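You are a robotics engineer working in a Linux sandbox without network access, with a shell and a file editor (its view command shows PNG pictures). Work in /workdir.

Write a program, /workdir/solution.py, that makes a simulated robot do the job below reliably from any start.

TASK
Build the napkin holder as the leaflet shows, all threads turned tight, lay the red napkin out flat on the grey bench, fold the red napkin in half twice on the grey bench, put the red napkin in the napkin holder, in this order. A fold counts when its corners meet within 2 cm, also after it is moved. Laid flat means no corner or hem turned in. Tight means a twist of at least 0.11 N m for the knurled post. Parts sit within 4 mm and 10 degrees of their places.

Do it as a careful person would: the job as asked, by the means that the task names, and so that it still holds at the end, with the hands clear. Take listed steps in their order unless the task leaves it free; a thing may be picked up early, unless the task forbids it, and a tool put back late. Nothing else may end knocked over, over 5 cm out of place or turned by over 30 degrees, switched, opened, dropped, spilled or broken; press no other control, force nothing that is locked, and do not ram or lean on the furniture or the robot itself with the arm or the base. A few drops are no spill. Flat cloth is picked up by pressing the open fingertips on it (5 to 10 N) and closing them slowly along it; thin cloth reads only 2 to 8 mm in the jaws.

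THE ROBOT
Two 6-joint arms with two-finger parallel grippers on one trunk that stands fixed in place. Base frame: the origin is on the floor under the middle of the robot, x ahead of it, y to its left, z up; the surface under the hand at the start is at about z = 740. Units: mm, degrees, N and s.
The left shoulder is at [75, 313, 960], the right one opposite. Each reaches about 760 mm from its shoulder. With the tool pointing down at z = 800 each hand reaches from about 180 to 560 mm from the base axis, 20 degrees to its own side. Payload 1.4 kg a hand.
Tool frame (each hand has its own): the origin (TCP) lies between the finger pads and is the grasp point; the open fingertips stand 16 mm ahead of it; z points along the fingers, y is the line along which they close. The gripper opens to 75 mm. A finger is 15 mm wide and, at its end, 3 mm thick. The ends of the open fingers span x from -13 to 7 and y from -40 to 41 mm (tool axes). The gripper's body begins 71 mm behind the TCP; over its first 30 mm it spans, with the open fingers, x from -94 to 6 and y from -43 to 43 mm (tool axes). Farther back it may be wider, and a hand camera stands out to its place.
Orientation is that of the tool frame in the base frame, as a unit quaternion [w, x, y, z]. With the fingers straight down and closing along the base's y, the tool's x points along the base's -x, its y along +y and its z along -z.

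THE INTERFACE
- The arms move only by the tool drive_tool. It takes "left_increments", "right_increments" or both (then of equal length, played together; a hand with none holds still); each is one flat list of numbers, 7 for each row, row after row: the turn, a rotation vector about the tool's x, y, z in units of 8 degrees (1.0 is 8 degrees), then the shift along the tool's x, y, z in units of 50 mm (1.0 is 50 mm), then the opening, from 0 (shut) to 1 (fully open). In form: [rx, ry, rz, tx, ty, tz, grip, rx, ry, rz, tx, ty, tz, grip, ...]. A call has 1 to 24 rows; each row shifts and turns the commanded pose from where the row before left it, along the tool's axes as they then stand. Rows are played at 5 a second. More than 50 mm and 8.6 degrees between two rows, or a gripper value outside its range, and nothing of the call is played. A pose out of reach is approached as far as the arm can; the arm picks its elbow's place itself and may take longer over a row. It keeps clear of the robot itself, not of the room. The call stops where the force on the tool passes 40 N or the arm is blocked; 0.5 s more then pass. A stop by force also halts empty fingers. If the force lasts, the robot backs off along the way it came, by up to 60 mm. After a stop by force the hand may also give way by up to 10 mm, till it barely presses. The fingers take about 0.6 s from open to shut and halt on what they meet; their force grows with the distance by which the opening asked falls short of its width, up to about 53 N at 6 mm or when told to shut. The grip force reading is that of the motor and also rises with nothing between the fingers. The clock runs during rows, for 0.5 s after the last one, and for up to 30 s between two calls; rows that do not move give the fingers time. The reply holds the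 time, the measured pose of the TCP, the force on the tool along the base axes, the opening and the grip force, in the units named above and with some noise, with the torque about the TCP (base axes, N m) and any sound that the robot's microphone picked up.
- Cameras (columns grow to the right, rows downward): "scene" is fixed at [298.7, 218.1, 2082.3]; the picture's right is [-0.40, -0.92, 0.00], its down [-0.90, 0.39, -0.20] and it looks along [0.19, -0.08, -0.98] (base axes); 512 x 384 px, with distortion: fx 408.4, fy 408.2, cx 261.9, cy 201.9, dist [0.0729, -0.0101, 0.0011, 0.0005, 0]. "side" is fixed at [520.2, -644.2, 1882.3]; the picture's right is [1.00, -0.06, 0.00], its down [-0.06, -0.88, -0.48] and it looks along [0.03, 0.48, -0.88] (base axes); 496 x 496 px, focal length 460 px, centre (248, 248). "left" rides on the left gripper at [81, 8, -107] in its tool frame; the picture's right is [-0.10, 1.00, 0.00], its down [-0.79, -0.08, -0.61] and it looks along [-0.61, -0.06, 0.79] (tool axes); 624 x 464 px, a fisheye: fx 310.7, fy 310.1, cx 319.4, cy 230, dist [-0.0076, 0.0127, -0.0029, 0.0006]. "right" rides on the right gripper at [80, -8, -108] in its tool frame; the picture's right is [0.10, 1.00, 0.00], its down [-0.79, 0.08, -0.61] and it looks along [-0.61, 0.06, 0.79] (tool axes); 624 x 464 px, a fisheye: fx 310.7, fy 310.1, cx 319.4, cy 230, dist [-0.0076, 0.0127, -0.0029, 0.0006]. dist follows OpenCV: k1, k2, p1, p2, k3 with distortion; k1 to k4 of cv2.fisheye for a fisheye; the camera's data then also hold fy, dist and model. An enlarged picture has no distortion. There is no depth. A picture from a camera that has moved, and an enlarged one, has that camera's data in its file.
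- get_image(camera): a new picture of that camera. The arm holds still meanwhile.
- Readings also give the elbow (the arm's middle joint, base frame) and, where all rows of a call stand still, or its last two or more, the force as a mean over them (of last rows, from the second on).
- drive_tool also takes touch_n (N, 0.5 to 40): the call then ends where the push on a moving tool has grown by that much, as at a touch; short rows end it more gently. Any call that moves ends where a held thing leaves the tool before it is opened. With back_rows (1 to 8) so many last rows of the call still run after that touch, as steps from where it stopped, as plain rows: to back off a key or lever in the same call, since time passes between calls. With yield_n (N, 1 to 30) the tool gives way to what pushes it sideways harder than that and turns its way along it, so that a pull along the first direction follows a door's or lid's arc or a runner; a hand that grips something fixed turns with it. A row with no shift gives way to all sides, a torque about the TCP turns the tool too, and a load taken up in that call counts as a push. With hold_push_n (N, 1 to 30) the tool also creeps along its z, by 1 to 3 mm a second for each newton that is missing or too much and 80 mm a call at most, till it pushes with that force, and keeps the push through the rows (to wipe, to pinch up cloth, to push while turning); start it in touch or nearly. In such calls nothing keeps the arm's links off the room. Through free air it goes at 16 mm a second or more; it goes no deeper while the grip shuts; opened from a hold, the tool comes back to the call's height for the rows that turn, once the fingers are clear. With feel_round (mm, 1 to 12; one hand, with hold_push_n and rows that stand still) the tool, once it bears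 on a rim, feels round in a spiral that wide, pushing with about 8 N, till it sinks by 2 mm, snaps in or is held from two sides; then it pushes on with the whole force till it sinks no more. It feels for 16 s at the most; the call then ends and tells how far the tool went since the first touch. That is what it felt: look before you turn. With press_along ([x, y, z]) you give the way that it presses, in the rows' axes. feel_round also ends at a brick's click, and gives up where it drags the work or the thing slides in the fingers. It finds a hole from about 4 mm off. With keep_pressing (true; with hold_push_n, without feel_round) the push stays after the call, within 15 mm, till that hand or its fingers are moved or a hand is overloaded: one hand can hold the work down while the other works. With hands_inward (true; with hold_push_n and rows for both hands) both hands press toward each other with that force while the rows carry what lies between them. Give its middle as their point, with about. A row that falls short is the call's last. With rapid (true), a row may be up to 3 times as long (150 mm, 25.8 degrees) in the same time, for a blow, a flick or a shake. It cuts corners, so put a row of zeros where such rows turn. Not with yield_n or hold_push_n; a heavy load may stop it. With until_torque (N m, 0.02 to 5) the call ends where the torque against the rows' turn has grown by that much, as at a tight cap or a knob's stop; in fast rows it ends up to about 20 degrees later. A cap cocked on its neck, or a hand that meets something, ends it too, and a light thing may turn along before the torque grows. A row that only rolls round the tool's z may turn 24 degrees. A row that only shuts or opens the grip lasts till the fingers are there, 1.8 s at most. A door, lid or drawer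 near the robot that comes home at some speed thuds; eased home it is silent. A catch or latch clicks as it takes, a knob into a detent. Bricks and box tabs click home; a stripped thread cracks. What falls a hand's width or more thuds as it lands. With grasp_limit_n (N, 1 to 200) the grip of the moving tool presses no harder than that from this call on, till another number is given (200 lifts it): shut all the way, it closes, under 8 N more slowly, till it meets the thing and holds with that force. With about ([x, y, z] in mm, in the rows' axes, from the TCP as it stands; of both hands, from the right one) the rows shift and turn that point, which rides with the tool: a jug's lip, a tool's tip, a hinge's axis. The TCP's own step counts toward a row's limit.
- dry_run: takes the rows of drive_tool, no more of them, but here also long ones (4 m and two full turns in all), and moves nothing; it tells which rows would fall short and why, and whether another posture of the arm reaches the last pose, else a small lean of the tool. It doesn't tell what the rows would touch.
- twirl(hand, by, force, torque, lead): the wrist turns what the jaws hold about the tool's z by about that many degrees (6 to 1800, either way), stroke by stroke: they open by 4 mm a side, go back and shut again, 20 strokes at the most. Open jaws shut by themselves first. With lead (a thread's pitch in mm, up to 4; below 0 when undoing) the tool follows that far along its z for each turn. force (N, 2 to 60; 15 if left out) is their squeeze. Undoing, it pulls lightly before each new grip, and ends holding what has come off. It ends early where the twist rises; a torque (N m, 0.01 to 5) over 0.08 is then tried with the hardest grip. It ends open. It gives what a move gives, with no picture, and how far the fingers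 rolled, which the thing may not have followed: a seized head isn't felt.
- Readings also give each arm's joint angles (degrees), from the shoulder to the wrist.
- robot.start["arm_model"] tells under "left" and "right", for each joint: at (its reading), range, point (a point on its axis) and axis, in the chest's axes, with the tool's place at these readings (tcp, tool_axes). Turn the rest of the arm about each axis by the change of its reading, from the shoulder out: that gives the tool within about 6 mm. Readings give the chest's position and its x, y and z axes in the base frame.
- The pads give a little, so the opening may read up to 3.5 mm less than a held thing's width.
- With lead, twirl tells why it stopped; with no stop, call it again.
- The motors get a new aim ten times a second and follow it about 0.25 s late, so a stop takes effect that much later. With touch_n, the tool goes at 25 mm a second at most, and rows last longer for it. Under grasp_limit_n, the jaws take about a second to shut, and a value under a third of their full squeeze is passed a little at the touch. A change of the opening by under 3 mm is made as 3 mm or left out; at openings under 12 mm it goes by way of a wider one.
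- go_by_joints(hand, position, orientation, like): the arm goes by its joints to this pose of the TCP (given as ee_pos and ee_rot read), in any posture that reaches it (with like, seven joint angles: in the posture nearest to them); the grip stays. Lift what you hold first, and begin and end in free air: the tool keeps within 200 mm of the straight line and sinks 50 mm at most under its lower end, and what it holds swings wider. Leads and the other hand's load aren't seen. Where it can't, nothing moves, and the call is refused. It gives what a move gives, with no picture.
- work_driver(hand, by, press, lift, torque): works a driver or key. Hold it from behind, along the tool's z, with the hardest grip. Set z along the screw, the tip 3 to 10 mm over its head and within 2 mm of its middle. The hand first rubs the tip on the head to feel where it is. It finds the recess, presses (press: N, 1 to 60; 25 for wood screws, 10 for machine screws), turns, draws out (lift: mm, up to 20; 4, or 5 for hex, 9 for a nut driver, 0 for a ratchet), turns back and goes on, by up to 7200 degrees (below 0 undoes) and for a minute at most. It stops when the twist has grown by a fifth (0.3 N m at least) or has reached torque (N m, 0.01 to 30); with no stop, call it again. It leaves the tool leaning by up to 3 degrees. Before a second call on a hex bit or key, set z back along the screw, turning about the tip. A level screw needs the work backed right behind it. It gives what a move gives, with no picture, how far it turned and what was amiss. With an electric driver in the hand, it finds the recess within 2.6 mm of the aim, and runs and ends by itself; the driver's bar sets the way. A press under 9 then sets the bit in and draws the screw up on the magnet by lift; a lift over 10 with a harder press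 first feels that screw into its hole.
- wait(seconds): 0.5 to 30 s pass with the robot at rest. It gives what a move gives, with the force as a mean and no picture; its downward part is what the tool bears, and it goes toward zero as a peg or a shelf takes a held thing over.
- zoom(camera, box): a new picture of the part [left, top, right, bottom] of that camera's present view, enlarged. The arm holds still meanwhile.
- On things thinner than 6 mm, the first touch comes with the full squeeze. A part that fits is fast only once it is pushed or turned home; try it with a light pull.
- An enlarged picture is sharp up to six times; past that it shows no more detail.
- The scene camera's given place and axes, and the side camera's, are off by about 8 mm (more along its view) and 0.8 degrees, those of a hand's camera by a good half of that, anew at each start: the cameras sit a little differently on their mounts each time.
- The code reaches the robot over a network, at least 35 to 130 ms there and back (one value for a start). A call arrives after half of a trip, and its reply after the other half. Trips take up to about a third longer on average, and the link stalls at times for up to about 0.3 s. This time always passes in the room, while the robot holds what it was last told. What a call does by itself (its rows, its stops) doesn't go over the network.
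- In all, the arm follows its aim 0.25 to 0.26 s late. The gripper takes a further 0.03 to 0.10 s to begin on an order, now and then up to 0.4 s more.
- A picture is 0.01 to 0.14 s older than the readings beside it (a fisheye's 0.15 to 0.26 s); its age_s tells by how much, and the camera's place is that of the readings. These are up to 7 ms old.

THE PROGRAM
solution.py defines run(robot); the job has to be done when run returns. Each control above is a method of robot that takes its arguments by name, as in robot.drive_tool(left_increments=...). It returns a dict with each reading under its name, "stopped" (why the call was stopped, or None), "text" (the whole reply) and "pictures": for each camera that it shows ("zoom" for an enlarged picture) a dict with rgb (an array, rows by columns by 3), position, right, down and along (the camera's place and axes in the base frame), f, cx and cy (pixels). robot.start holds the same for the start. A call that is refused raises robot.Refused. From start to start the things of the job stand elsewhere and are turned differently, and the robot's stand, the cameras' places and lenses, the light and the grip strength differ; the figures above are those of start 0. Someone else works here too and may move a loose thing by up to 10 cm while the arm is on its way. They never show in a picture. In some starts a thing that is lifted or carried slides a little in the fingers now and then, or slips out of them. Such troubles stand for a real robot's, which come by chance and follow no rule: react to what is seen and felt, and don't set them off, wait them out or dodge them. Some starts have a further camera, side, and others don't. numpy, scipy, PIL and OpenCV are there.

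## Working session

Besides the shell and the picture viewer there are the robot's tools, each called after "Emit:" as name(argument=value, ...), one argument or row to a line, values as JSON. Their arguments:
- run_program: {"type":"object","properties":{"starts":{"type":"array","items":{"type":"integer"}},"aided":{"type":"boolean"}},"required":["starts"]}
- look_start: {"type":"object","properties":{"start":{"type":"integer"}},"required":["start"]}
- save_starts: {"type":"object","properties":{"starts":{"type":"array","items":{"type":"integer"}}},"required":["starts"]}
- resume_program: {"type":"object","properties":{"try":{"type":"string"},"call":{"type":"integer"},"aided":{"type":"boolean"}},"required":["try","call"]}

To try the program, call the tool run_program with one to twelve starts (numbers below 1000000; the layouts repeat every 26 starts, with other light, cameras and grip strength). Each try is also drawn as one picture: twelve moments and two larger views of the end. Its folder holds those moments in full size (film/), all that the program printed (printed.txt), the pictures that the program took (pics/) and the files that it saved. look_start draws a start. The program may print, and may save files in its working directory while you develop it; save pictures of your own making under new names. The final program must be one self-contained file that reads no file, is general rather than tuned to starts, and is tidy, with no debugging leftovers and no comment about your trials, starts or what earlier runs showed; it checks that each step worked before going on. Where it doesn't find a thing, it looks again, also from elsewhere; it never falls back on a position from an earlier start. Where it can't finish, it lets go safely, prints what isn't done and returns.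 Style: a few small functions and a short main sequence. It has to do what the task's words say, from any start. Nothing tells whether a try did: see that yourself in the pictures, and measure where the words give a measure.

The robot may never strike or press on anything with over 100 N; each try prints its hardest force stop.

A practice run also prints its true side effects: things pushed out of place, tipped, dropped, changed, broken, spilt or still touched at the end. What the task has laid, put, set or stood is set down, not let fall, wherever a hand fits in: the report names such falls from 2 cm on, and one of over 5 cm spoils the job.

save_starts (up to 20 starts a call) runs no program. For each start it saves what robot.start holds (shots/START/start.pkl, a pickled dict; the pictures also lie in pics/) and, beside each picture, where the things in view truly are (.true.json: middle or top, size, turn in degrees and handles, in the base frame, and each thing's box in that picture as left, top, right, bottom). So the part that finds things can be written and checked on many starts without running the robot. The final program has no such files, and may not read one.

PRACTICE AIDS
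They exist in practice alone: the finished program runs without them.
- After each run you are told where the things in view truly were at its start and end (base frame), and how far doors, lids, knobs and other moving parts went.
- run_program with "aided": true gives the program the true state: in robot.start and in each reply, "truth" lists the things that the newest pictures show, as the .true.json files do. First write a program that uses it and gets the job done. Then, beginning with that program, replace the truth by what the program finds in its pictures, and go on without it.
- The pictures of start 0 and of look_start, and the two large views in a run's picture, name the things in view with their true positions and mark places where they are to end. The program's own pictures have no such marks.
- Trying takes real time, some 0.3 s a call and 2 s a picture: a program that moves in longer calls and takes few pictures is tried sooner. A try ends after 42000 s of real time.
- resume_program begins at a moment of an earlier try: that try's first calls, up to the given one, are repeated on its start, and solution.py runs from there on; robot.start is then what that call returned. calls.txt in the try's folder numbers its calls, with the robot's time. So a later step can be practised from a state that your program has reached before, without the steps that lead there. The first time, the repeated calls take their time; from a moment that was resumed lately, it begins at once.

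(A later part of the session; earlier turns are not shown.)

View /workdir/a.png

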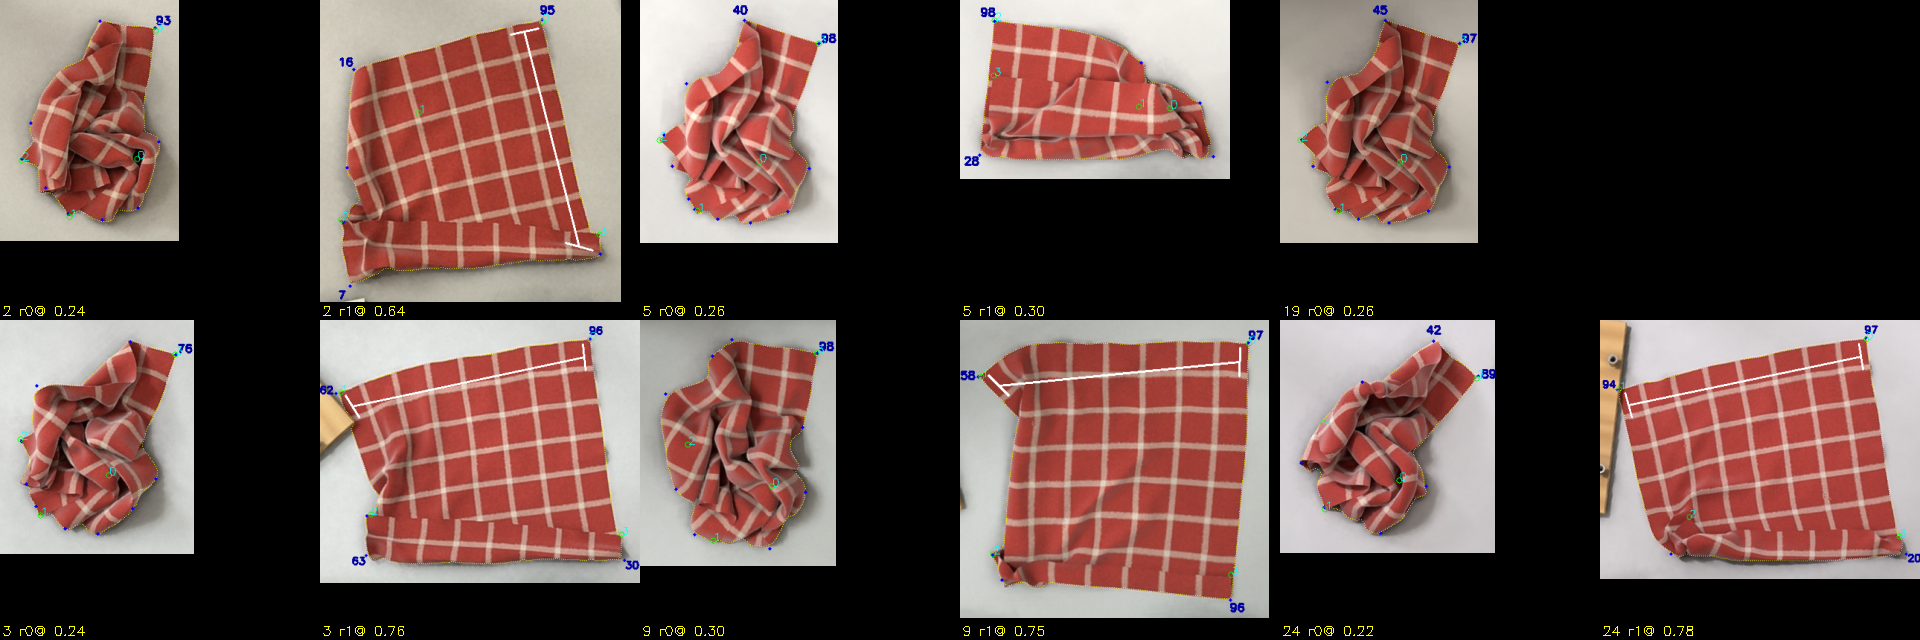

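```bash
cd /workdir; grep "hold \[" runs/060_start5/log.txt | head -24; echo; grep "hold \[" runs/059_start5/log.txt | head -8; cat dev/spreadplan.py dev/side.py; sed -n 1,200p src/a_zshapes.py | grep -n "def hand_balls" -A22; grep -n "def hand_balls" -A22 src/a_geometry.py; grep -n "def find_clutter" -A25 src/*.py
```

```text
   hold [629. 130.] [403. 173.] 0.0 1.0 181 -101 False inf
   hold [571. 159.] [403. 173.] 0.0 1.0 101 -95 False inf
   hold [643.  80.] [403. 173.] 0.0 1.0 98 -111 False inf
   hold [525. -36.] [403. 173.] 0.0 1.0 85 30 False inf
   hold [639.  35.] [403. 173.] 0.0 1.0 80 -120 False inf
   hold [568. -25.] [403. 173.] 0.0 1.0 72 40 False inf
   hold [457.  -6.] [403. 173.] 0.0 1.0 64 17 False inf
   hold [612.  -3.] [403. 173.] 0.0 1.0 59 -130 False inf
   hold [371.  72.] [525. -36.] 0.4 0.0 55 55 False inf
   hold [371.  72.] [568. -25.] 0.4 0.0 41 64 False inf
   hold [371.  72.] [612.  -3.] 0.4 0.0 32 73 False inf
   hold [371.  72.] [629. 130.] 0.4 0.0 18 -77 False 46.041074340692475
   hold [371.  72.] [639.  35.] 0.4 0.0 15 82 False inf
   hold [371.  72.] [643.  80.] 0.4 0.0 12 -88 False inf
   hold [371.  72.] [571. 159.] 0.4 0.0 9 -67 False 49.244892490899545
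   hold [590. -50.] [769. -69.] 1.0 0.3 212 84 False inf
   hold [590. -50.] [646. 148.] 1.0 0.0 167 -16 False inf
   hold [590. -50.] [772. 244.] 1.0 0.0 144 -32 False inf
   hold [590. -50.] [700. 226.] 1.0 0.0 125 -22 False inf
   hold [769. -69.] [772. 244.] 0.3 0.0 119 180 False inf
   hold [769. -69.] [700. 226.] 0.3 0.0 27 -167 False inf
   hold [772. 244.] [646. 148.] 0.0 0.0 -23 -53 False inf
   hold [769. -69.] [646. 148.] 0.3 0.0 -46 30 False inf

   hold [629. 130.] [403. 172.] 0.0 1.0 181 -101 False inf
   hold [570. 159.] [403. 172.] 0.0 1.0 101 -95 False inf
   hold [643.  80.] [403. 172.] 0.0 1.0 99 -111 False inf
   hold [525. -36.] [403. 172.] 0.0 1.0 86 30 False 47.2999473310294
   hold [639.  35.] [403. 172.] 0.0 1.0 80 -120 False inf
   hold [568. -25.] [403. 172.] 0.0 1.0 73 40 False inf
   hold [624.   5.] [403. 172.] 0.0 1.0 68 -127 False inf
   hold [457.  -6.] [403. 172.] 0.0 1.0 64 17 False 31.035102219115245
from built import *
from vc import *
import time
for run,name,i in (('012_start0','r0',0),('012_start2','r0',2),('012_start9','r0',9),('012_start13','r0',13),('012_start13','r1',13),('019_start2','s3',2),('018_start2','s1',2),('030_start2','s3',2)):
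    room=built(i); room.heap=[]; c=cl(run,name); t=time.time()
    try: d=plan_spread(room,c,True); print(run,name,round(time.time()-t,1),d.cost,at(d.end).round(),[(h.name,g[1].place.round(),[round(float(np.degrees(np.arccos(-p[2,2])))) for p in d.tools(h,*g,d.span)[0][[0,6,-1]]]) for h,g in d.grips.items()])
    except Mishap as e: print(run,name,e)
print(flat_corners(cl('030_start2','s3')))
from built import *
def why(d,hand,sign,n=1):
    out=[]; room=d.room
    for pinch in d.pinches[sign][:n]:
      for yaw in (90,-90):
        for lean in (0,10,-10,20,-20,30,-30,40,-40):
            tool=flat_pose(*pinch.place,heading(pinch.closing),CLOTH_Z)@turn(X,lean)@turn(Z,yaw)@DOWN@pose(-FINGERTIPS)
            s=hand.slack(tool)
            if s>2.5:
                grip=inv(d.start@shift(y=sign*d.span/2))@tool; t,l=d.tools(hand,sign,pinch,grip,d.widest)
                S=hand.slack(t); C=room.clearance(hand,moved(t,8*Z),38,other=False)
                out.append(f'{yaw}/{lean}: s{S.min():.0f}@{S.argmin()} c{C.min():.0f}@{C.argmin()} L{l.max():.0f}')
    print('   ',hand.name,out)
53:def hand_balls(width):
54-    """Balls (centre, radius) that cover the hand and wrist, in the tool's frame."""
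55-    balls = []
56-    for z, low, thick in ((14, -7, 3), (7, -12, 4.5), (0, -17, 5.5), (-10, -25, 7.5), (-20, -33, 11.5),
57-                          (-32, -42, 16), (-46, -56, 22), (-60, -92, 25)):
58-        radius = thick / 2
59-        for x in np.linspace(low + radius, 7 - radius, int((7 - low) / max(thick, 7)) + 2):
60-            balls += [(x, s * (width / 2 + radius), z, radius) for s in (1, -1)]
61-    balls += [(x, y, -84, 17) for x in (-76, -44, -12) for y in (-30, 0, 30)]
62-    balls += [(-44, 0, z, 34) for z in (-115, -145)] + [(-44, 0, -180, 46), (-44, 0, -225, 50)]
63-    balls += [(x, 0, -120, 10) for x in (10, 30, 50, 70)] + [(90, 0, -118, 28)]
64-    return np.array(balls)
src/e_parts.py:132:def find_clutter(room):
src/e_parts.py-133-    """Note the napkin's heap and whatever else stands on the bench as obstacles."""
src/e_parts.py-134-    plan = bench_plan(room, room.rig.overview(), BENCH_Z, 5.0)
src/e_parts.py-135-    room.grey = np.median(plan.logs[plan.seen], 0)
src/e_parts.py-136-    red, yellow, light = bench_colours(plan, room.bench)
src/e_parts.py-137-    rough = ndimage.maximum_filter(light, 3) - ndimage.minimum_filter(light, 3)
src/e_parts.py-138-    free = ndimage.binary_erosion(plan.seen, iterations=4) & ~within(plan.points, room.holder, HOLDER_HALF + 15)
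src/e_parts.py-139-    free &= ~within(plan.points, room.board, BOARD_HALF + 15)
src/e_parts.py-140-    napkin, teal = free & (red > 0.3) & (red > 1.8 * yellow), free & (red < -0.2)
src/e_parts.py-141-    others = free & ((np.hypot(red, yellow) > 0.2) | (rough > 0.22)) & ~ndimage.binary_dilation(napkin | teal, iterations=5)
src/e_parts.py-142-    room.heap = heap_blocks(plan, napkin, 34)
src/e_parts.py-143-    room.clutter = heap_blocks(plan, teal, 90) + heap_blocks(plan, others, 280)
src/e_parts.py-144-
src/e_parts.py-145-
src/e_parts.py-146-def template(kind, lying, ray, cell):
src/e_parts.py-147-    """Weights that are positive on a part's outline as seen along a ray, and negative just round it."""
src/e_parts.py-148-    span = int((np.ptp(kind.points, axis=0).max() / 2 + 30) / cell)
src/e_parts.py-149-    mask = np.zeros((2 * span + 1,) * 2, np.uint8)
src/e_parts.py-150-    for solid in kind.solids:
src/e_parts.py-151-        points = carry(lying, solid.points)
src/e_parts.py-152-        flat = points[:, :2] - np.outer(points[:, 2] - 10, ray[:2] / ray[2])
src/e_parts.py-153-        cv2.fillConvexPoly(mask, cv2.convexHull(np.int32(16 * (flat[:, ::-1] / cell + span))), 1, shift=4)
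src/e_parts.py-154-    band = cv2.dilate(mask, disc(7 / cell)) - mask
src/e_parts.py-155-    return np.float32(mask / mask.sum() - band / band.sum())
src/e_parts.py-156-
src/e_parts.py-157-
```

```bash
cd /workdir; cat > /tmp/t.py <<'E'
from side import *
from vc import *
import lib
room=loadck('060_start5',8)[0]; c=cl('060_start5','r0'); print(room.rig.left.offsets,room.rig.right.offsets,room.rig.left.base,room.rig.right.base)
yaw, depth = heading(room.bench[:, 0]), NAPKIN - HEM_INSET - PINCH_OPENING / 2
away = free_places(room, (NAPKIN + 30, NAPKIN), yaw + 180, (400, 20))[0] @ shift(-NAPKIN / 2); print(at(away))
for pr,a,b,inw in sorted(holds(room,c),key=lambda h:-h[0])[:7]:
    d=Drape(room,[tip_pinches(c,t,inw,False) for t in (a,b)],-inw*np.sign(inw[0]),away,depth,ROUGH_PULL,346)
    print(a.place.round(),b.place.round(),round(pr))
    if a.place[1]<0:
      for h in room.rig.hands: why(d,h,h.side*np.sign(d.end[1,1]))
room=loadck('060_start5',37)[0]; c=cl('060_start5','r1')
t=max(c.tips,key=lambda t:t.true); d=Drape(room,[tip_pinches(c,t,unit(c.centre-t.place),False)],-X[:2],away,depth,ROUGH_PULL); why(d,room.rig.right,0,5)
print([(at(b.pose).round(),b.half) for b in room.clutter][:50] if hasattr(room.clutter[0],'pose') else room.clutter[0].__dict__)
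E
PYTHONPATH=dev python3 /tmp/t.py 2>&1 | cut -c1-400
```

```text
Traceback (most recent call last):
  File "/tmp/t.py", line 1, in <module>
    from side import *
  File "/workdir/dev/side.py", line 1, in <module>
    from built import *
  File "/workdir/dev/built.py", line 1, in <module>
    from util import *
  File "/workdir/dev/util.py", line 3, in <module>
    from lib import *
  File "/workdir/dev/lib.py", line 7, in <module>
    import cv2
ModuleNotFoundError: No module named 'cv2'
```

```bash
cd /workdir; echo $PYTHONPATH; cat > py <<'E'
#!/bin/bash
PYTHONPATH=/workdir/dev:$PYTHONPATH exec python3 "$@"
E
chmod +x py; ./py /tmp/t.py 2>&1 | cut -c1-400
```

```text
[-0.21  0.86  0.04 -0.38 -0.7   0.75] [-0.67 -0.16  1.4  -1.41 -2.8   1.14] [-6.59  3.89  9.58] [-5.52 -8.4   8.34]
[714.  70. 742.]
[629. 130.] [403. 172.] 182
[571. 158.] [403. 172.] 102
[643.  80.] [403. 172.] 98
[526. -36.] [403. 172.] 85
    left ['90/0: s5@6 c10@12 L30', '90/10: s2@3 c10@0 L38', '90/-10: s5@3 c8@12 L30', '90/20: s-42@1 c-49@1 L100', '90/-20: s6@9 c3@12 L30', '90/30: s-33@1 c-55@1 L100', '90/-30: s5@9 c-23@12 L42', '90/40: s-36@1 c-63@1 L100', '90/-40: s-2@12 c-47@12 L55', '-90/0: s5@3 c10@12 L30', '-90/10: s5@8 c7@12 L38', '-90/-10: s5@12 c10@0 L30', '-90/20: s5@4 c5@12 L42', '-90/-20: s5@10 c8@12 L30', '-90/30: 
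    right []
[639.  36.] [403. 172.] 80
[568. -25.] [403. 172.] 73
    left ['90/0: s-1@3 c10@12 L32', '90/10: s-7@3 c10@0 L40', '90/-10: s5@3 c3@12 L28', '90/20: s-42@1 c-50@1 L100', '90/-20: s5@6 c-2@12 L28', '90/30: s-33@1 c-56@1 L100', '90/-30: s6@9 c-25@12 L38', '90/40: s-48@1 c-68@1 L100', '90/-40: s-1@12 c-47@12 L50', '-90/0: s6@8 c9@12 L32', '-90/10: s5@11 c7@12 L38', '-90/-10: s5@12 c10@0 L28', '-90/20: s5@9 c5@12 L45', '-90/-20: s5@8 c8@0 L28', '-90/30:
    right []
[626.   5.] [403. 172.] 69
    right ['-90/-40: s-19@12 c-42@12 L50', '-90/-40: s-16@12 c-59@12 L42', '-90/-40: s-13@12 c-73@12 L32']
{'back': array([[   0.76,    0.64,    0.  , -837.78],
       [  -0.64,    0.76,    0.  ,  451.1 ],
       [   0.  ,    0.  ,    1.  , -740.  ],
       [   0.  ,    0.  ,    0.  ,    1.  ]]), 'half': array([109.66,  82.69,  60.  ]), 'radius': 30, 'centre': array([931.39, 194.59, 740.  ]), 'reach': np.float64(179.8806679493413)}
```

```bash
cd /workdir; cat > /tmp/t.py <<'E'
from util import *
room=loadck('060_start19',8)[0]; C=calls('060_start19'); rep=[c[2] for c in C if 'left_ee_pos' in c[2]][-1]
for h in room.rig.hands: h.update(rep); h.command=h.read.copy(); h.opening=55
h=room.rig.right; print(h.pose, h.joints(h.pose), h.slack(h.pose), room.clearance(h,[h.pose,park_pose(room,h)]))
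balls=place_balls(h.pose,hand_balls(55))
print(sorted([(round((b.distance(balls[:,:3])-balls[:,3]).min()),b.centre.round().tolist(),b.half.round().tolist(),b.radius) for b in room.obstacles()])[:4])
for p in h.arc(park_pose(room,h)): print(at(p).round(), room.clearance(h,[p]).round())
E
./py /tmp/t.py; grep -n "def heap_blocks" -A14 src/e_parts.py
```

```text
[[ -0.09  -0.94   0.33 600.07]
 [ -1.     0.09  -0.01 -77.63]
 [ -0.02  -0.33  -0.94 793.56]
 [  0.     0.     0.     1.  ]] [ 28.1   81.3   17.91  63.07 100.07 -53.17] 0.11296327953556277 [ 1.91 88.48]
[(2, [661.0, -365.0, 740.0], [73.0, 161.0, 250.0], 30), (29, [560.0, 40.0, 540.0], [395.0, 595.0, 200.0], 0.0), (57, [394.0, -259.0, 740.0], [142.0, 142.0, 12.0], 0.0), (100, [523.0, -174.0, 752.0], [0.0, 0.0, 7.0], 7)]
[ 605. -117.  810.] [-32.]
[ 606. -157.  826.] [-51.]
[ 602. -196.  842.] [-38.]
[ 595. -235.  857.] [-75.]
[ 583. -272.  872.] [-93.]
[ 568. -307.  887.] [-88.]
[ 549. -340.  900.] [-62.]
[ 527. -370.  913.] [-48.]
[ 502. -397.  925.] [-31.]
[ 475. -421.  936.] [3.]
[ 445. -442.  945.] [40.]
[ 415. -458.  954.] [72.]
[ 383. -471.  962.] [103.]
[ 351. -480.  968.] [133.]
[ 319. -485.  973.] [164.]
[ 287. -486.  977.] [145.]
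[ 257. -484.  979.] [126.]
[ 227. -479.  980.] [107.]
[ 200. -470.  980.] [88.]
121:def heap_blocks(plan, mask, height):
122-    """Boxes round the large patches of a mask."""
123-    mask = cv2.morphologyEx(cv2.morphologyEx(np.uint8(mask), cv2.MORPH_CLOSE, disc(16 / plan.cell)), cv2.MORPH_OPEN, disc(20 / plan.cell))
124-    blocks = []
125-    for contour in cv2.findContours(mask, cv2.RETR_EXTERNAL, cv2.CHAIN_APPROX_SIMPLE)[0]:
126-        if cv2.contourArea(contour) * plan.cell ** 2 > 6000:
127-            middle, size, angle = cv2.minAreaRect(np.float32(plan.place(contour[:, 0, ::-1])))
128-            blocks.append(Block(flat_pose(*middle, angle), (*(np.array(size) / 2 - 25), height - 30), 30))
129-    return blocks
130-
131-
132-def find_clutter(room):
133-    """Note the napkin's heap and whatever else stands on the bench as obstacles."""
134-    plan = bench_plan(room, room.rig.overview(), BENCH_Z, 5.0)
135-    room.grey = np.median(plan.logs[plan.seen], 0)
```

```bash
cd /workdir; ./py - <<'E'
from sub import sub
sub('g_cloth.py',"cells.reshape(-1, 1, 2)).reshape","cells.reshape(len(cells), -1, 2)).reshape")
sub('h_handling.py',"[(1.0, 1.12, 0), (1.0, 1.0, 0), (0.66, 0.86, -8), (0.34, 0.6, -16), (0.1, 0.27, -20), (-0.02, 0.1, -20), (-0.05, 0.04, -20)]","[(0.98, 1.12, 0), (0.98, 1.0, 0), (0.66, 0.86, -8), (0.36, 0.6, -16), (0.14, 0.27, -20), (0.03, 0.1, -20), (0, 0.04, -20)]")
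sub('h_handling.py',"np.minimum(margins, 12 + margins / 5)","np.minimum(margins, 18 + margins / 10)")
sub('h_handling.py',"        sweep(rig, {hand: [moved(hand.aim, 60 * Z)] for hand in self.grips})\n","        sweep(rig, {hand: [moved(hand.aim, 25 * Z), path[0]] for hand, path in self.paths(9, 10).items()}, 45)\n")
sub('i_napkin.py',"free_places(room, (NAPKIN + 30, NAPKIN), yaw + 180, (400, 20))[0] @ shift(-NAPKIN / 2)","free_places(room, (depth, NAPKIN + 50), yaw + 180, (440, 30))[0] @ shift(-depth / 2)")
sub('../tests/pinchlab.py',"""    c = look(room, 'r0'); plan_spread(room, c, False).play(c)
    c = look(room, 'r1'); d = plan_spread(room, c, True); mark(c, d)
""","""    for k in range(4):
        c = look(room, f'r{k}'); d = plan_spread(room, c, True); mark(c, d)
        if d.pull is HEM_PULL: break
        if k == 3: return say('no pair')
        try: d.play(c)
        except Mishap as e: print(e)
""")
sub('../tests/pinchlab.py',"for w in (38, 52) for p","for w in (26, 38, 52) for p")
E
grep -n "def sample" -A6 src/a_*.py; python3 build.py tests/cloth_common.py tests/pinchlab.py; cat > /tmp/t.py <<'E'
from vc import *
import lib
lib.print=lambda *a:None
for r,n,name in (('060_start5',8,'r0'),('060_start5',37,'r1'),('060_start2',40,'r1'),('060_start3',8,'r0'),('060_start9',8,'r0'),('059_start0',8,'r0')):
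    room=loadck(r,n)[0]; c=cl(r,name)
    try: d=plan_spread(room,c,True); print(r,name,round(d.cost),at(d.end).round(),[(h.name,g[1].place.round()) for h,g in d.grips.items()])
    except Mishap as e: print(r,name,e)
E
./py /tmp/t.py
```

```text
src/a_geometry.py:233:def sample(image, pixels):
src/a_geometry.py-234-    """Picture values at fractional pixels, given as rows by columns by 2."""
src/a_geometry.py-235-    return cv2.remap(image, np.asarray(pixels, np.float32), None, cv2.INTER_LINEAR)
060_start5 r0 29 [652.  60. 742.] [('left', array([424., 153.])), ('right', array([527.,  -8.]))]
060_start5 r1 15 [652.  60. 742.] [('left', array([604., -25.]))]
060_start2 r1 21 [602. 110. 742.] [('left', array([395., 211.])), ('right', array([459., -18.]))]
060_start3 r0 20 [602.  40. 742.] [('left', array([395.,  86.])), ('right', array([509., -81.]))]
060_start9 r0 22 [602.  10. 742.] [('left', array([256., 145.])), ('right', array([313., -25.]))]
059_start0 r0 32 [592. 110. 742.] [('left', array([373., 259.])), ('right', array([479.,  97.]))]Traceback (most recent call last):
  File "<stdin>", line 7, in <module>
  File "/workdir/dev/sub.py", line 3, in sub
    s=open(path).read(); assert s.count(old)==1,(path,old,s.count(old)); open(path,'w').write(s.replace(old,new))
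      ~~~~^^^^^^
FileNotFoundError: [Errno 2] No such file or directory: '../tests/pinchlab.py'
```

```bash
cd /workdir; cat dev/sub.py; ./py - <<'E'
from sub import sub
sub('tests/pinchlab.py',"""    c = look(room, 'r0'); plan_spread(room, c, False).play(c)
    c = look(room, 'r1'); d = plan_spread(room, c, True); mark(c, d)
""","""    for k in range(4):
        c = look(room, f'r{k}'); d = plan_spread(room, c, True); mark(c, d)
        if d.pull is HEM_PULL: break
        if k == 3: return say('no pair')
        try: d.play(c)
        except Mishap as e: print(e)
""")
sub('tests/pinchlab.py',"for w in (38, 52) for p","for w in (26, 38, 52) for p")
E
python3 build.py tests/cloth_common.py tests/pinchlab.py; cat >> /tmp/t.py <<'E'
print(c.read(c.red,np.dstack(np.mgrid[:188,:188])+300.).shape, c.read(c.red,c.outline).shape)
E
./py /tmp/t.py | tail -1
```

```text
def sub(path, old, new):
    path='/workdir/src/'+path if '/' not in path else path
    s=open(path).read(); assert s.count(old)==1,(path,old,s.count(old)); open(path,'w').write(s.replace(old,new))
(188, 188) (736,)
```

Emit:
run_program(
  starts=[2,3,5,9,19,24],
  aided=true,
)

```text
start 2: the program ran to its end; ended at 496 s after 260 calls; force stops 1, the hardest at 41 N; side effects: napkin is still touched; picture: runs/061_start2/film.png
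truly, at the start (base frame, mm): napkin holder middle [501.0, -301.0, 752.0], turned -152.0 degrees; name plate middle [334.0, 392.0, 769.0], turned -69.0 degrees; wire rail middle [491.0, 491.0, 778.0], turned -69.0 degrees; knurled post middle [388.0, 492.0, 757.0], turned -115.0 degrees; wire rail middle [517.0, 426.0, 778.0], turned -69.0 degrees; knurled post middle [673.0, 387.0, 751.0], turned 4.0 degrees; red napkin middle [492.0, 147.0, 760.0], its own corners [[519.0, 202.0, 741.0], [597.0, 111.0, 741.0], [521.0, 47.0, 741.0], [347.0, 227.0, 741.0]], 24% lying open; grey bench top [648.0, 80.0, 740.0], turned -90.0 degrees; napkin holder top [501.0, -301.0, 752.0], turned -152.0 degrees; rail board middle [453.0, 439.0, 755.0], turned -69.0 degrees
truly, at the end (base frame, mm): napkin holder middle [504.0, -303.0, 752.0], turned -153.0 degrees; name plate middle [334.0, 392.0, 769.0], turned -69.0 degrees; wire rail middle [491.0, 491.0, 778.0], turned -69.0 degrees; knurled post middle [388.0, 492.0, 757.0], turned -115.0 degrees; wire rail middle [517.0, 426.0, 778.0], turned -69.0 degrees; knurled post middle [673.0, 387.0, 751.0], turned 4.0 degrees; red napkin middle [423.0, 10.0, 743.0], its own corners [[229.0, 64.0, 691.0], [397.0, -172.0, 743.0], [523.0, -118.0, 743.0], [436.0, 227.0, 741.0]], 66% lying open; grey bench top [648.0, 80.0, 740.0], turned -90.0 degrees; napkin holder top [504.0, -303.0, 752.0], turned -153.0 degrees; rail board middle [453.0, 439.0, 755.0], turned -69.0 degrees
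done 496.4

start 3: the program ran to its end; ended at 522 s after 235 calls; force stops 0; side effects: napkin is still touched; picture: runs/061_start3/film.png
truly, at the start (base frame, mm): napkin holder middle [508.0, -368.0, 752.0], turned 42.0 degrees; name plate middle [340.0, 391.0, 769.0], turned -103.0 degrees; wire rail middle [527.0, 383.0, 778.0], turned -103.0 degrees; knurled post middle [647.0, 407.0, 751.0], turned 43.0 degrees; wire rail middle [510.0, 315.0, 778.0], turned -103.0 degrees; knurled post middle [386.0, 378.0, 760.0], turned -58.0 degrees; red napkin middle [506.0, -6.0, 759.0], its own corners [[539.0, 16.0, 741.0], [593.0, -76.0, 742.0], [491.0, -103.0, 741.0], [377.0, 105.0, 741.0]], 24% lying open; grey bench top [648.0, -20.0, 740.0], turned -90.0 degrees; napkin holder top [508.0, -368.0, 752.0], turned 42.0 degrees; rail board middle [465.0, 361.0, 755.0], turned -103.0 degrees
truly, at the end (base frame, mm): napkin holder middle [508.0, -368.0, 752.0], turned 42.0 degrees; name plate middle [340.0, 391.0, 769.0], turned -103.0 degrees; wire rail middle [527.0, 383.0, 778.0], turned -103.0 degrees; knurled post middle [647.0, 407.0, 751.0], turned 43.0 degrees; wire rail middle [510.0, 315.0, 778.0], turned -103.0 degrees; knurled post middle [386.0, 378.0, 760.0], turned -58.0 degrees; red napkin middle [314.0, 99.0, 721.0], its own corners [[250.0, 283.0, 632.0], [240.0, -85.0, 618.0], [337.0, -69.0, 745.0], [402.0, 292.0, 741.0]], 49% lying open; grey bench top [648.0, -20.0, 740.0], turned -90.0 degrees; napkin holder top [508.0, -368.0, 752.0], turned 42.0 degrees; rail board middle [465.0, 361.0, 755.0], turned -103.0 degrees
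done 521.6

start 5: the program ran to its end; ended at 529 s after 246 calls; force stops 0; side effects: napkin is still touched; picture: runs/061_start5/film.png
truly, at the start (base frame, mm): napkin holder middle [574.0, -336.0, 752.0], turned 9.0 degrees; name plate middle [350.0, 416.0, 769.0], turned -91.0 degrees; wire rail middle [534.0, 447.0, 778.0], turned -91.0 degrees; knurled post middle [640.0, 336.0, 757.0], turned -41.0 degrees; wire rail middle [533.0, 377.0, 778.0], turned -91.0 degrees; knurled post middle [488.0, 532.0, 751.0], turned -94.0 degrees; red napkin middle [533.0, 66.0, 758.0], its own corners [[567.0, 91.0, 741.0], [633.0, 8.0, 751.0], [538.0, -43.0, 741.0], [408.0, 171.0, 741.0]], 26% lying open; grey bench top [698.0, 30.0, 740.0], turned -90.0 degrees; napkin holder top [574.0, -336.0, 752.0], turned 9.0 degrees; rail board middle [478.0, 413.0, 755.0], turned -91.0 degrees
truly, at the end (base frame, mm): napkin holder middle [574.0, -336.0, 752.0], turned 9.0 degrees; name plate middle [350.0, 416.0, 769.0], turned -91.0 degrees; wire rail middle [534.0, 447.0, 778.0], turned -91.0 degrees; knurled post middle [640.0, 336.0, 757.0], turned -41.0 degrees; wire rail middle [533.0, 377.0, 778.0], turned -91.0 degrees; knurled post middle [488.0, 532.0, 751.0], turned -94.0 degrees; red napkin middle [323.0, 70.0, 687.0], its own corners [[301.0, 227.0, 521.0], [285.0, -139.0, 581.0], [351.0, -94.0, 748.0], [366.0, 269.0, 742.0]], 31% lying open; grey bench top [698.0, 30.0, 740.0], turned -90.0 degrees; napkin holder top [574.0, -336.0, 752.0], turned 9.0 degrees; rail board middle [478.0, 413.0, 755.0], turned -91.0 degrees
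done 529.2

start 9: the program ran to its end; ended at 525 s after 286 calls; force stops 0; side effects: napkin is still touched; picture: runs/061_start9/film.png
truly, at the start (base frame, mm): napkin holder middle [418.0, -387.0, 752.0], turned 17.0 degrees; name plate middle [310.0, 366.0, 769.0], turned -106.0 degrees; wire rail middle [496.0, 350.0, 778.0], turned -106.0 degrees; knurled post middle [395.0, 349.0, 760.0], turned 24.0 degrees; wire rail middle [477.0, 283.0, 778.0], turned -106.0 degrees; knurled post middle [515.0, 385.0, 758.0], turned 97.0 degrees; red napkin middle [368.0, 50.0, 757.0], its own corners [[406.0, 94.0, 740.0], [479.0, 15.0, 749.0], [350.0, -19.0, 741.0], [227.0, 154.0, 742.0]], 30% lying open; grey bench top [548.0, -20.0, 740.0], turned -90.0 degrees; napkin holder top [418.0, -387.0, 752.0], turned 17.0 degrees; rail board middle [433.0, 331.0, 755.0], turned -106.0 degrees
truly, at the end (base frame, mm): napkin holder middle [418.0, -387.0, 752.0], turned 17.0 degrees; name plate middle [310.0, 366.0, 769.0], turned -106.0 degrees; wire rail middle [496.0, 350.0, 778.0], turned -106.0 degrees; knurled post middle [395.0, 349.0, 760.0], turned 24.0 degrees; wire rail middle [477.0, 283.0, 778.0], turned -106.0 degrees; knurled post middle [515.0, 385.0, 758.0], turned 97.0 degrees; red napkin middle [332.0, 9.0, 745.0], its own corners [[233.0, -211.0, 741.0], [475.0, -98.0, 781.0], [379.0, 223.0, 742.0], [179.0, 152.0, 741.0]], 71% lying open; grey bench top [548.0, -20.0, 740.0], turned -90.0 degrees; napkin holder top [418.0, -387.0, 752.0], turned 17.0 degrees; rail board middle [433.0, 331.0, 755.0], turned -106.0 degrees
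done 525.1

start 19: the program ran to its end; ended at 322 s after 199 calls; force stops 2, the hardest at 47 N; side effects: napkin is still touched; picture: runs/061_start19/film.png
truly, at the start (base frame, mm): napkin holder middle [399.0, -265.0, 752.0], turned 2.0 degrees; name plate middle [217.0, 411.0, 769.0], turned -84.0 degrees; wire rail middle [395.0, 465.0, 778.0], turned -84.0 degrees; knurled post middle [298.0, 352.0, 760.0], turned -40.0 degrees; wire rail middle [403.0, 395.0, 778.0], turned -84.0 degrees; knurled post middle [180.0, 363.0, 751.0], turned 176.0 degrees; red napkin middle [383.0, 66.0, 758.0], its own corners [[417.0, 91.0, 741.0], [483.0, 8.0, 751.0], [388.0, -43.0, 741.0], [258.0, 171.0, 741.0]], 26% lying open; grey bench top [548.0, 30.0, 740.0], turned -90.0 degrees; napkin holder top [399.0, -265.0, 752.0], turned 2.0 degrees; rail board middle [344.0, 424.0, 755.0], turned -84.0 degrees
truly, at the end (base frame, mm): napkin holder middle [399.0, -265.0, 752.0], turned 2.0 degrees; name plate middle [217.0, 411.0, 769.0], turned -84.0 degrees; wire rail middle [395.0, 465.0, 778.0], turned -84.0 degrees; knurled post middle [298.0, 352.0, 760.0], turned -40.0 degrees; wire rail middle [403.0, 395.0, 778.0], turned -84.0 degrees; knurled post middle [180.0, 363.0, 751.0], turned 176.0 degrees; red napkin middle [396.0, 115.0, 747.0], its own corners [[509.0, 1.0, 741.0], [402.0, -58.0, 741.0], [152.0, 146.0, 741.0], [467.0, 326.0, 741.0]], 62% lying open; grey bench top [548.0, 30.0, 740.0], turned -90.0 degrees; napkin holder top [399.0, -265.0, 752.0], turned 2.0 degrees; rail board middle [344.0, 424.0, 755.0], turned -84.0 degrees; leaflet middle [718.0, -294.0, 873.0], turned -105.0 degrees; teal t-shirt middle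 [782.0, 200.0, 781.0], its own corners (two of the hem, then the upper outer ends) [[738.0, 64.0, 742.0], [763.0, 200.0, 741.0], [859.0, 114.0, 743.0], [703.0, 130.0, 741.0]], the middle of its top edge [791.0, 339.0, 749.0], 13% lying open
EXC Mishap('the left hand cannot reach [176. 204. 762.]') ['run:2432', 'run:2526', 'drive:620', 'rows:542']

start 24: the program ran to its end; ended at 537 s after 259 calls; force stops 0; side effects: napkin is still touched; picture: runs/061_start24/film.png
truly, at the start (base frame, mm): napkin holder middle [486.0, -257.0, 752.0], turned -97.0 degrees; name plate middle [358.0, 464.0, 769.0], turned -79.0 degrees; wire rail middle [531.0, 533.0, 778.0], turned -79.0 degrees; knurled post middle [359.0, 379.0, 757.0], turned -148.0 degrees; wire rail middle [544.0, 464.0, 778.0], turned -79.0 degrees; knurled post middle [506.0, 401.0, 755.0], turned 0.0 degrees; red napkin middle [453.0, 189.0, 762.0], its own corners [[496.0, 220.0, 740.0], [535.0, 120.0, 741.0], [419.0, 118.0, 746.0], [359.0, 324.0, 741.0]], 22% lying open; grey bench top [648.0, 80.0, 740.0], turned -90.0 degrees; napkin holder top [486.0, -257.0, 752.0], turned -97.0 degrees; rail board middle [483.0, 488.0, 755.0], turned -79.0 degrees
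truly, at the end (base frame, mm): napkin holder middle [489.0, -263.0, 752.0], turned -96.0 degrees; name plate middle [358.0, 464.0, 769.0], turned -79.0 degrees; wire rail middle [531.0, 533.0, 778.0], turned -79.0 degrees; knurled post middle [359.0, 379.0, 757.0], turned -148.0 degrees; wire rail middle [544.0, 464.0, 778.0], turned -79.0 degrees; knurled post middle [506.0, 401.0, 755.0], turned 0.0 degrees; red napkin middle [366.0, 85.0, 737.0], its own corners [[246.0, 210.0, 637.0], [312.0, -73.0, 756.0], [565.0, -64.0, 741.0], [481.0, 301.0, 741.0]], 73% lying open; grey bench top [648.0, 80.0, 740.0], turned -90.0 degrees; napkin holder top [489.0, -263.0, 752.0], turned -96.0 degrees; rail board middle [483.0, 488.0, 755.0], turned -79.0 degrees
done 537.0
```

```bash
cd /workdir; for s in 2 3 5 9 19 24; do echo "== $s"; grep "^r[0-9]" runs/061_start$s/log.txt | cut -d: -f1 | tr '\n' ';'; echo; grep -E "^TRIAL|   off" runs/061_start$s/log.txt | awk '/off/{gsub(/[\[\]]/," "); o=o" ("$3","$4" "$5")"} /TRIAL/{print $2,$3,$4,$5,$6,($7=="None"?"":"STOP"$11),o; o=""}' | head -13 ; done
```

```text
== 2
r0 open 0.24 share 0.25;r1 open 0.79 share 0.84;
52 12 1.5 [0.0, 1.8]   (-3.,2. 0.99) (1.,0. 0.99)
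52 12 -1.5 [2.6, 4.9]   (8.,1. 0.98) (6.,2. 0.92)
52 5 3 [2.3, 1.8] STOP(left  (-6.,3. 0.86) (9.,0. 0.91)
38 12 1.5 [1.8, 3.6]   (5.,0. 0.88) (-2.,-2. 0.91)
52 5 -1.5 [2.9, 2.9]   (5.,-6. 0.88) (7.,-8. 0.86)
26 12 3 [2.1, 2.3]   (29.,-11. 0.88) (25.,-12. 0.82)
26 12 1.5 [1.6, 2.3]   (38.,-20. 0.82) (28.,-22. 0.82)
52 12 3 [2.1, 2.9]   (8.,-34. 0.91) (36.,-28. 0.87)
38 12 -1.5 [4.4, 2.6]   (-6.,-43. 0.83) (54.,-30. 0.91)
52 5 1.5 [0.0, 3.4]   (-28.,-59. 0.75) (49.,-38. 0.84)
26 5 1.5 [0.0, 2.6]   (-47.,-73. 0.73) (67.,-39. 0.88)
38 5 3 [0.8, 3.4]   (-51.,-84. 0.71) (66.,-37. 0.85)
38 5 1.5 [1.6, 3.4]   (-75.,-87. 0.61) (59.,-38. 0.87)
== 3
r0 open 0.24 share 0.25;r1 open 0.75 share 0.78;
38 12 0 [0.0, 3.1]   (-2.,1. 0.99) (0.,-1. 0.97)
38 12 -1.5 [2.4, 2.7]   (-14.,-1. 0.95) (-2.,-1. 0.95)
38 12 3 [2.4, 3.1]   (-23.,-3. 0.94) (-5.,-5. 0.95)
52 12 3 [8.2, 2.4]   (3.,0. 0.9) (-15.,-9. 0.85)
26 5 -1.5 [7.5, 1.4]   (28.,8. 0.86) (-16.,-6. 0.88)
52 5 0 [2.4, 2.4]   (26.,11. 0.88) (-28.,-5. 0.78)
26 5 3 [1.7, 1.7]   (40.,10. 0.86) (-30.,-3. 0.82)
52 12 1.5 [3.4, 3.1]   (15.,8. 0.82) (-42.,-8. 0.65)
38 5 -1.5 [2.4, 1.4]   (-7.,7. 0.86) (-53.,-8. 0.71)
38 5 0 [1.7, 1.4]   (-20.,11. 0.89) (-57.,-6. 0.75)
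52 5 1.5 [1.7, 1.7]   (-42.,11. 0.87) (-66.,-5. 0.74)
26 12 1.5 [0.0, 0.0]   (-61.,13. 0.94) (-79.,-3. 0.79)
26 5 0 [6.1, 0.0]   (-88.,13. 0.94) (-95.,-2. 0.75)
== 5
r0 open 0.26 share 0.27;r1 open 0.8 share 0.84;
52 5 1.5 [0.8, 1.0]   (-3.,0. 1.0) (-3.,-3. 0.99)
52 12 3 [2.2, 0.0]   (-4.,3. 0.91) (4.,-1. 0.98)
38 5 3 [1.2, 0.0]   (-12.,4. 0.91) (5.,2. 0.92)
26 5 3 [0.0, 0.0]   (-20.,1. 0.9) (0.,1. 0.96)
38 5 0 [1.8, 1.8]   (-33.,-2. 0.89) (-10.,1. 0.96)
26 12 1.5 [1.5, 2.8]   (-39.,-4. 0.83) (-16.,-4. 0.83)
26 12 3 [1.8, 2.0]   (-53.,-6. 0.88) (-32.,-9. 0.81)
52 5 0 [2.8, 2.2]   (-67.,-11. 0.82) (-50.,-13. 0.85)
26 5 0 [2.0, 1.8]   (-69.,-11. 0.85) (-46.,-9. 0.83)
52 5 3 [1.5, 3.2]   (-68.,-15. 0.86) (-57.,-8. 0.83)
38 12 -1.5 [2.0, 2.5]   (-67.,-17. 0.88) (-50.,-15. 0.74)
52 12 1.5 [1.8, 3.5]   (-78.,-16. 0.76) (-64.,-17. 0.75)
52 5 -1.5 [1.5, 2.8]   (-71.,-8. 0.89) (-76.,-17. 0.7)
== 9
r0 open 0.3 share 0.31;r1 open 0.63 share 0.67;r2 open 0.75 share 0.79;
52 12 -1.5 [2.2, 2.5]   (-1.,0. 0.98) (-2.,2. 0.96)
52 5 1.5 [1.7, 2.5]   (-13.,1. 0.94) (-6.,0. 0.93)
52 5 3 [1.7, 2.2]   (-31.,-3. 0.88) (-18.,-5. 0.87)
38 12 0 [2.0, 1.7]   (-48.,-8. 0.88) (-28.,-10. 0.87)
26 12 1.5 [0.0, 0.0]   (-75.,-11. 0.88) (-42.,-17. 0.94)
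38 5 0 [2.8, 2.2]   (-98.,-16. 0.82) (-46.,-19. 0.94)
26 5 3 [2.0, 0.0]   (-125.,-19. 0.79) (-63.,-21. 0.92)
26 5 1.5 [2.2, 0.0]   (-103.,-13. 0.75) (-75.,-17. 0.94)
52 5 -1.5 [3.9, 2.2]   (-97.,-6. 0.77) (-75.,-18. 0.93)
38 12 1.5 [2.2, 1.7] STOP  (-114.,-16. 0.7) (-72.,-15. 0.95)
52 12 0 [3.6, 3.1]   (-91.,-5. 0.66) (-90.,-16. 0.88)
52 5 0 [3.9, 2.2]   (-62.,9. 0.74) (-97.,-20. 0.87)
38 5 1.5 [3.4, 1.4]   (-45.,27. 0.74) (-112.,-9. 0.85)
== 19
r0 open 0.26 share 0.27;r1 open 0.75 share 0.78;
26 12 -1.5 [0.0, 0.0]   (2.,-2. 0.99) (-2.,3. 0.94)
38 12 -1.5 [1.9, 7.7]   (1.,-1. 0.97) (-5.,-1. 0.91)
38 5 3 [1.9, 8.0]   (-8.,2. 0.81) (9.,-5. 0.76)
52 12 0 [2.9, 4.5]   (-5.,-5. 0.82) (19.,1. 0.79)
52 12 3 [2.2, 2.6] STOP(left  (-1.,-6. 0.78) (-6.,14. 0.85)
38 5 0 [2.2, 0.0]   (-4.,-5. 0.79) (-31.,37. 0.77)
26 12 0 [0.0, 1.9]   (-1.,5. 0.75) (-20.,45. 0.84)
52 12 -1.5 [1.0, 3.2]   (2.,15. 0.76) (-27.,53. 0.75)
52 5 3 [0.0, 3.2]   (-6.,18. 0.71) (-14.,57. 0.83)
38 12 1.5 [2.2, 2.9] STOP(left  (-36.,13. 0.64) (6.,58. 0.85)
26 5 0 [0.0, 2.6]   (-66.,7. 0.67) (21.,53. 0.81)
38 5 -1.5 [0.0, 3.8] STOP  (-74.,2. 0.76) (28.,51. 0.76)
52 5 1.5 [0.3, 2.9]   (-77.,-3. 0.71) (35.,56. 0.79)
== 24
r0 open 0.22 share 0.23;r1 open 0.82 share 0.85;
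52 12 0 [1.6, 8.2]   (-2.,1. 0.99) (-2.,3. 0.9)
52 12 -1.5 [2.2, 3.0]   (-8.,1. 0.96) (13.,12. 0.85)
26 5 0 [0.0, 2.1]   (-14.,1. 0.94) (7.,11. 0.76)
52 5 3 [0.0, 2.9]   (-25.,-1. 0.95) (-10.,3. 0.7)
52 12 3 [0.0, 2.5]   (-25.,-2. 0.97) (-13.,2. 0.71)
38 5 3 [0.0, 1.9]   (-27.,-5. 0.96) (-17.,1. 0.7)
26 5 -1.5 [0.0, 1.9]   (-33.,-7. 0.94) (7.,-14. 0.58)
52 5 -1.5 [2.2, 2.5] STOP(left  (-32.,-13. 0.96) (-6.,-30. 0.69)
26 12 -1.5 [1.6, 1.9]   (-34.,-14. 0.92) (-20.,-25. 0.7)
38 12 0 [2.2, 4.3]   (-60.,-18. 0.81) (-33.,-42. 0.69)
26 5 1.5 [0.0, 1.9]   (-84.,-27. 0.85) (-45.,-51. 0.74)
52 5 0 [1.9, 1.9]   (-78.,-39. 0.87) (-71.,-60. 0.71)
26 12 1.5 [1.9, 2.2]   (-75.,-42. 0.84) (-86.,-59. 0.78)
```

```bash
cd /workdir; cat > /tmp/t.py <<'E'
from vc import *
from scipy.signal import find_peaks
for r,n in (('059_start0','r5'),('059_start3','r2'),('059_start5','r4')):
    c=cl(r,n); K=flat_corners(c); print(r,norm(K-np.roll(K,1,0)).round(), 'true',[round(float(norm(c.tc[i]-c.tc[i-1]))) for i in range(4)], [round(float(norm(c.tc-k).min()),1) for k in K], c.rectangle()[1].round(), round(c.share,3), [round(t.true,2) for t in c.tips])
    for i in range(4):
        a,b=K[i-1],K[i]; w=unit(b-a); n_=square_to(w)*np.sign(square_to(w)@(c.centre-a))
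        prof=np.mean([c.read(c.red,a+d*n_+np.arange(0,norm(b-a))[:,None]*w) for d in range(8,26,3)],0)
        p=find_peaks(-ndimage.gaussian_filter1d(prof,2),prominence=.15)[0]; print('    ',p,round(norm(b-a)-p[-1]))
E
./py /tmp/t.py; cat tests/fold3.py | head -40
```

```text
059_start0 [371. 359. 368. 363.] true [360, 357, 359, 369] [1.2, 5.9, 4.8, 3.1] [369. 382.] 1.012 [0.98, 0.71, 0.87, 0.98]
     [ 43  92 142 191 240 289 337] 34
     [ 34  81 128 177 227 276 325] 34
     [ 28  77 126 175 224 274 322] 46
     [ 40  85 134 182 231 280 328] 35
059_start3 [377. 378. 379. 355.] true [350, 374, 373, 373] [4.4, 3.4, 3.9, 2.4] [378. 379.] 1.033 [0.95, 0.94, 0.71, 0.77]
     [ 44  92 141 192 241 291 340] 37
     [ 44  94 144 194 244 294 342] 36
     [ 37  87 137 187 237 287 337] 42
     [ 34  83 133 183 233 282 316] 39
059_start5 [362. 365. 372. 365.] true [359, 364, 367, 372] [3.2, 3.9, 1.5, 6.3] [373. 378.] 1.02 [0.98, 0.72, 0.98, 0.92]
     [ 35  83 133 182 231 280 328] 34
     [ 42  91 141 190 239 288 336] 29
     [ 30  78 128 178 229 279 328] 44
     [ 36  86 136 185 236 285 326] 39
@guard
def run(robot):
    room, _ = restore(robot, '030_start2', 334); rig = room.rig
    R, L = rig.right, rig.left
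    front, yc = lane(room); tc = corners(room)[:, :2]
    e = unit(tc[0] + tc[3] - tc[1] - tc[2]); flat = flat_pose(*tc.mean(0), heading(e) - 90)
    m, plan = plan_drape(room, flat, flat_pose(front + 200, 40, -90) @ shift(-92), 340, 184); say(m); tell(plan)
    if not drape(room, plan, 'f1'): return
    tc = report(room, 'fold1'); say(gaps(tc)); tc = tc[:, :2]
    c = see(room); rect = cv2.minAreaRect(np.float32(c.outline)); say(rect)
    a = rect[2] + (0 if rect[1][0] > rect[1][1] else 90); strip = flat_pose(*rect[0], (a + 90) % 180 - 90)
    m, plan = plan_drape(room, strip, flat_pose(front + 40, 40, 0), min(rect[1]) - 28, 184); say(m); tell(plan)
    if not drape(room, plan, 'f2', 44): return
    tc = report(room, 'fold2'); say(gaps(tc))
```

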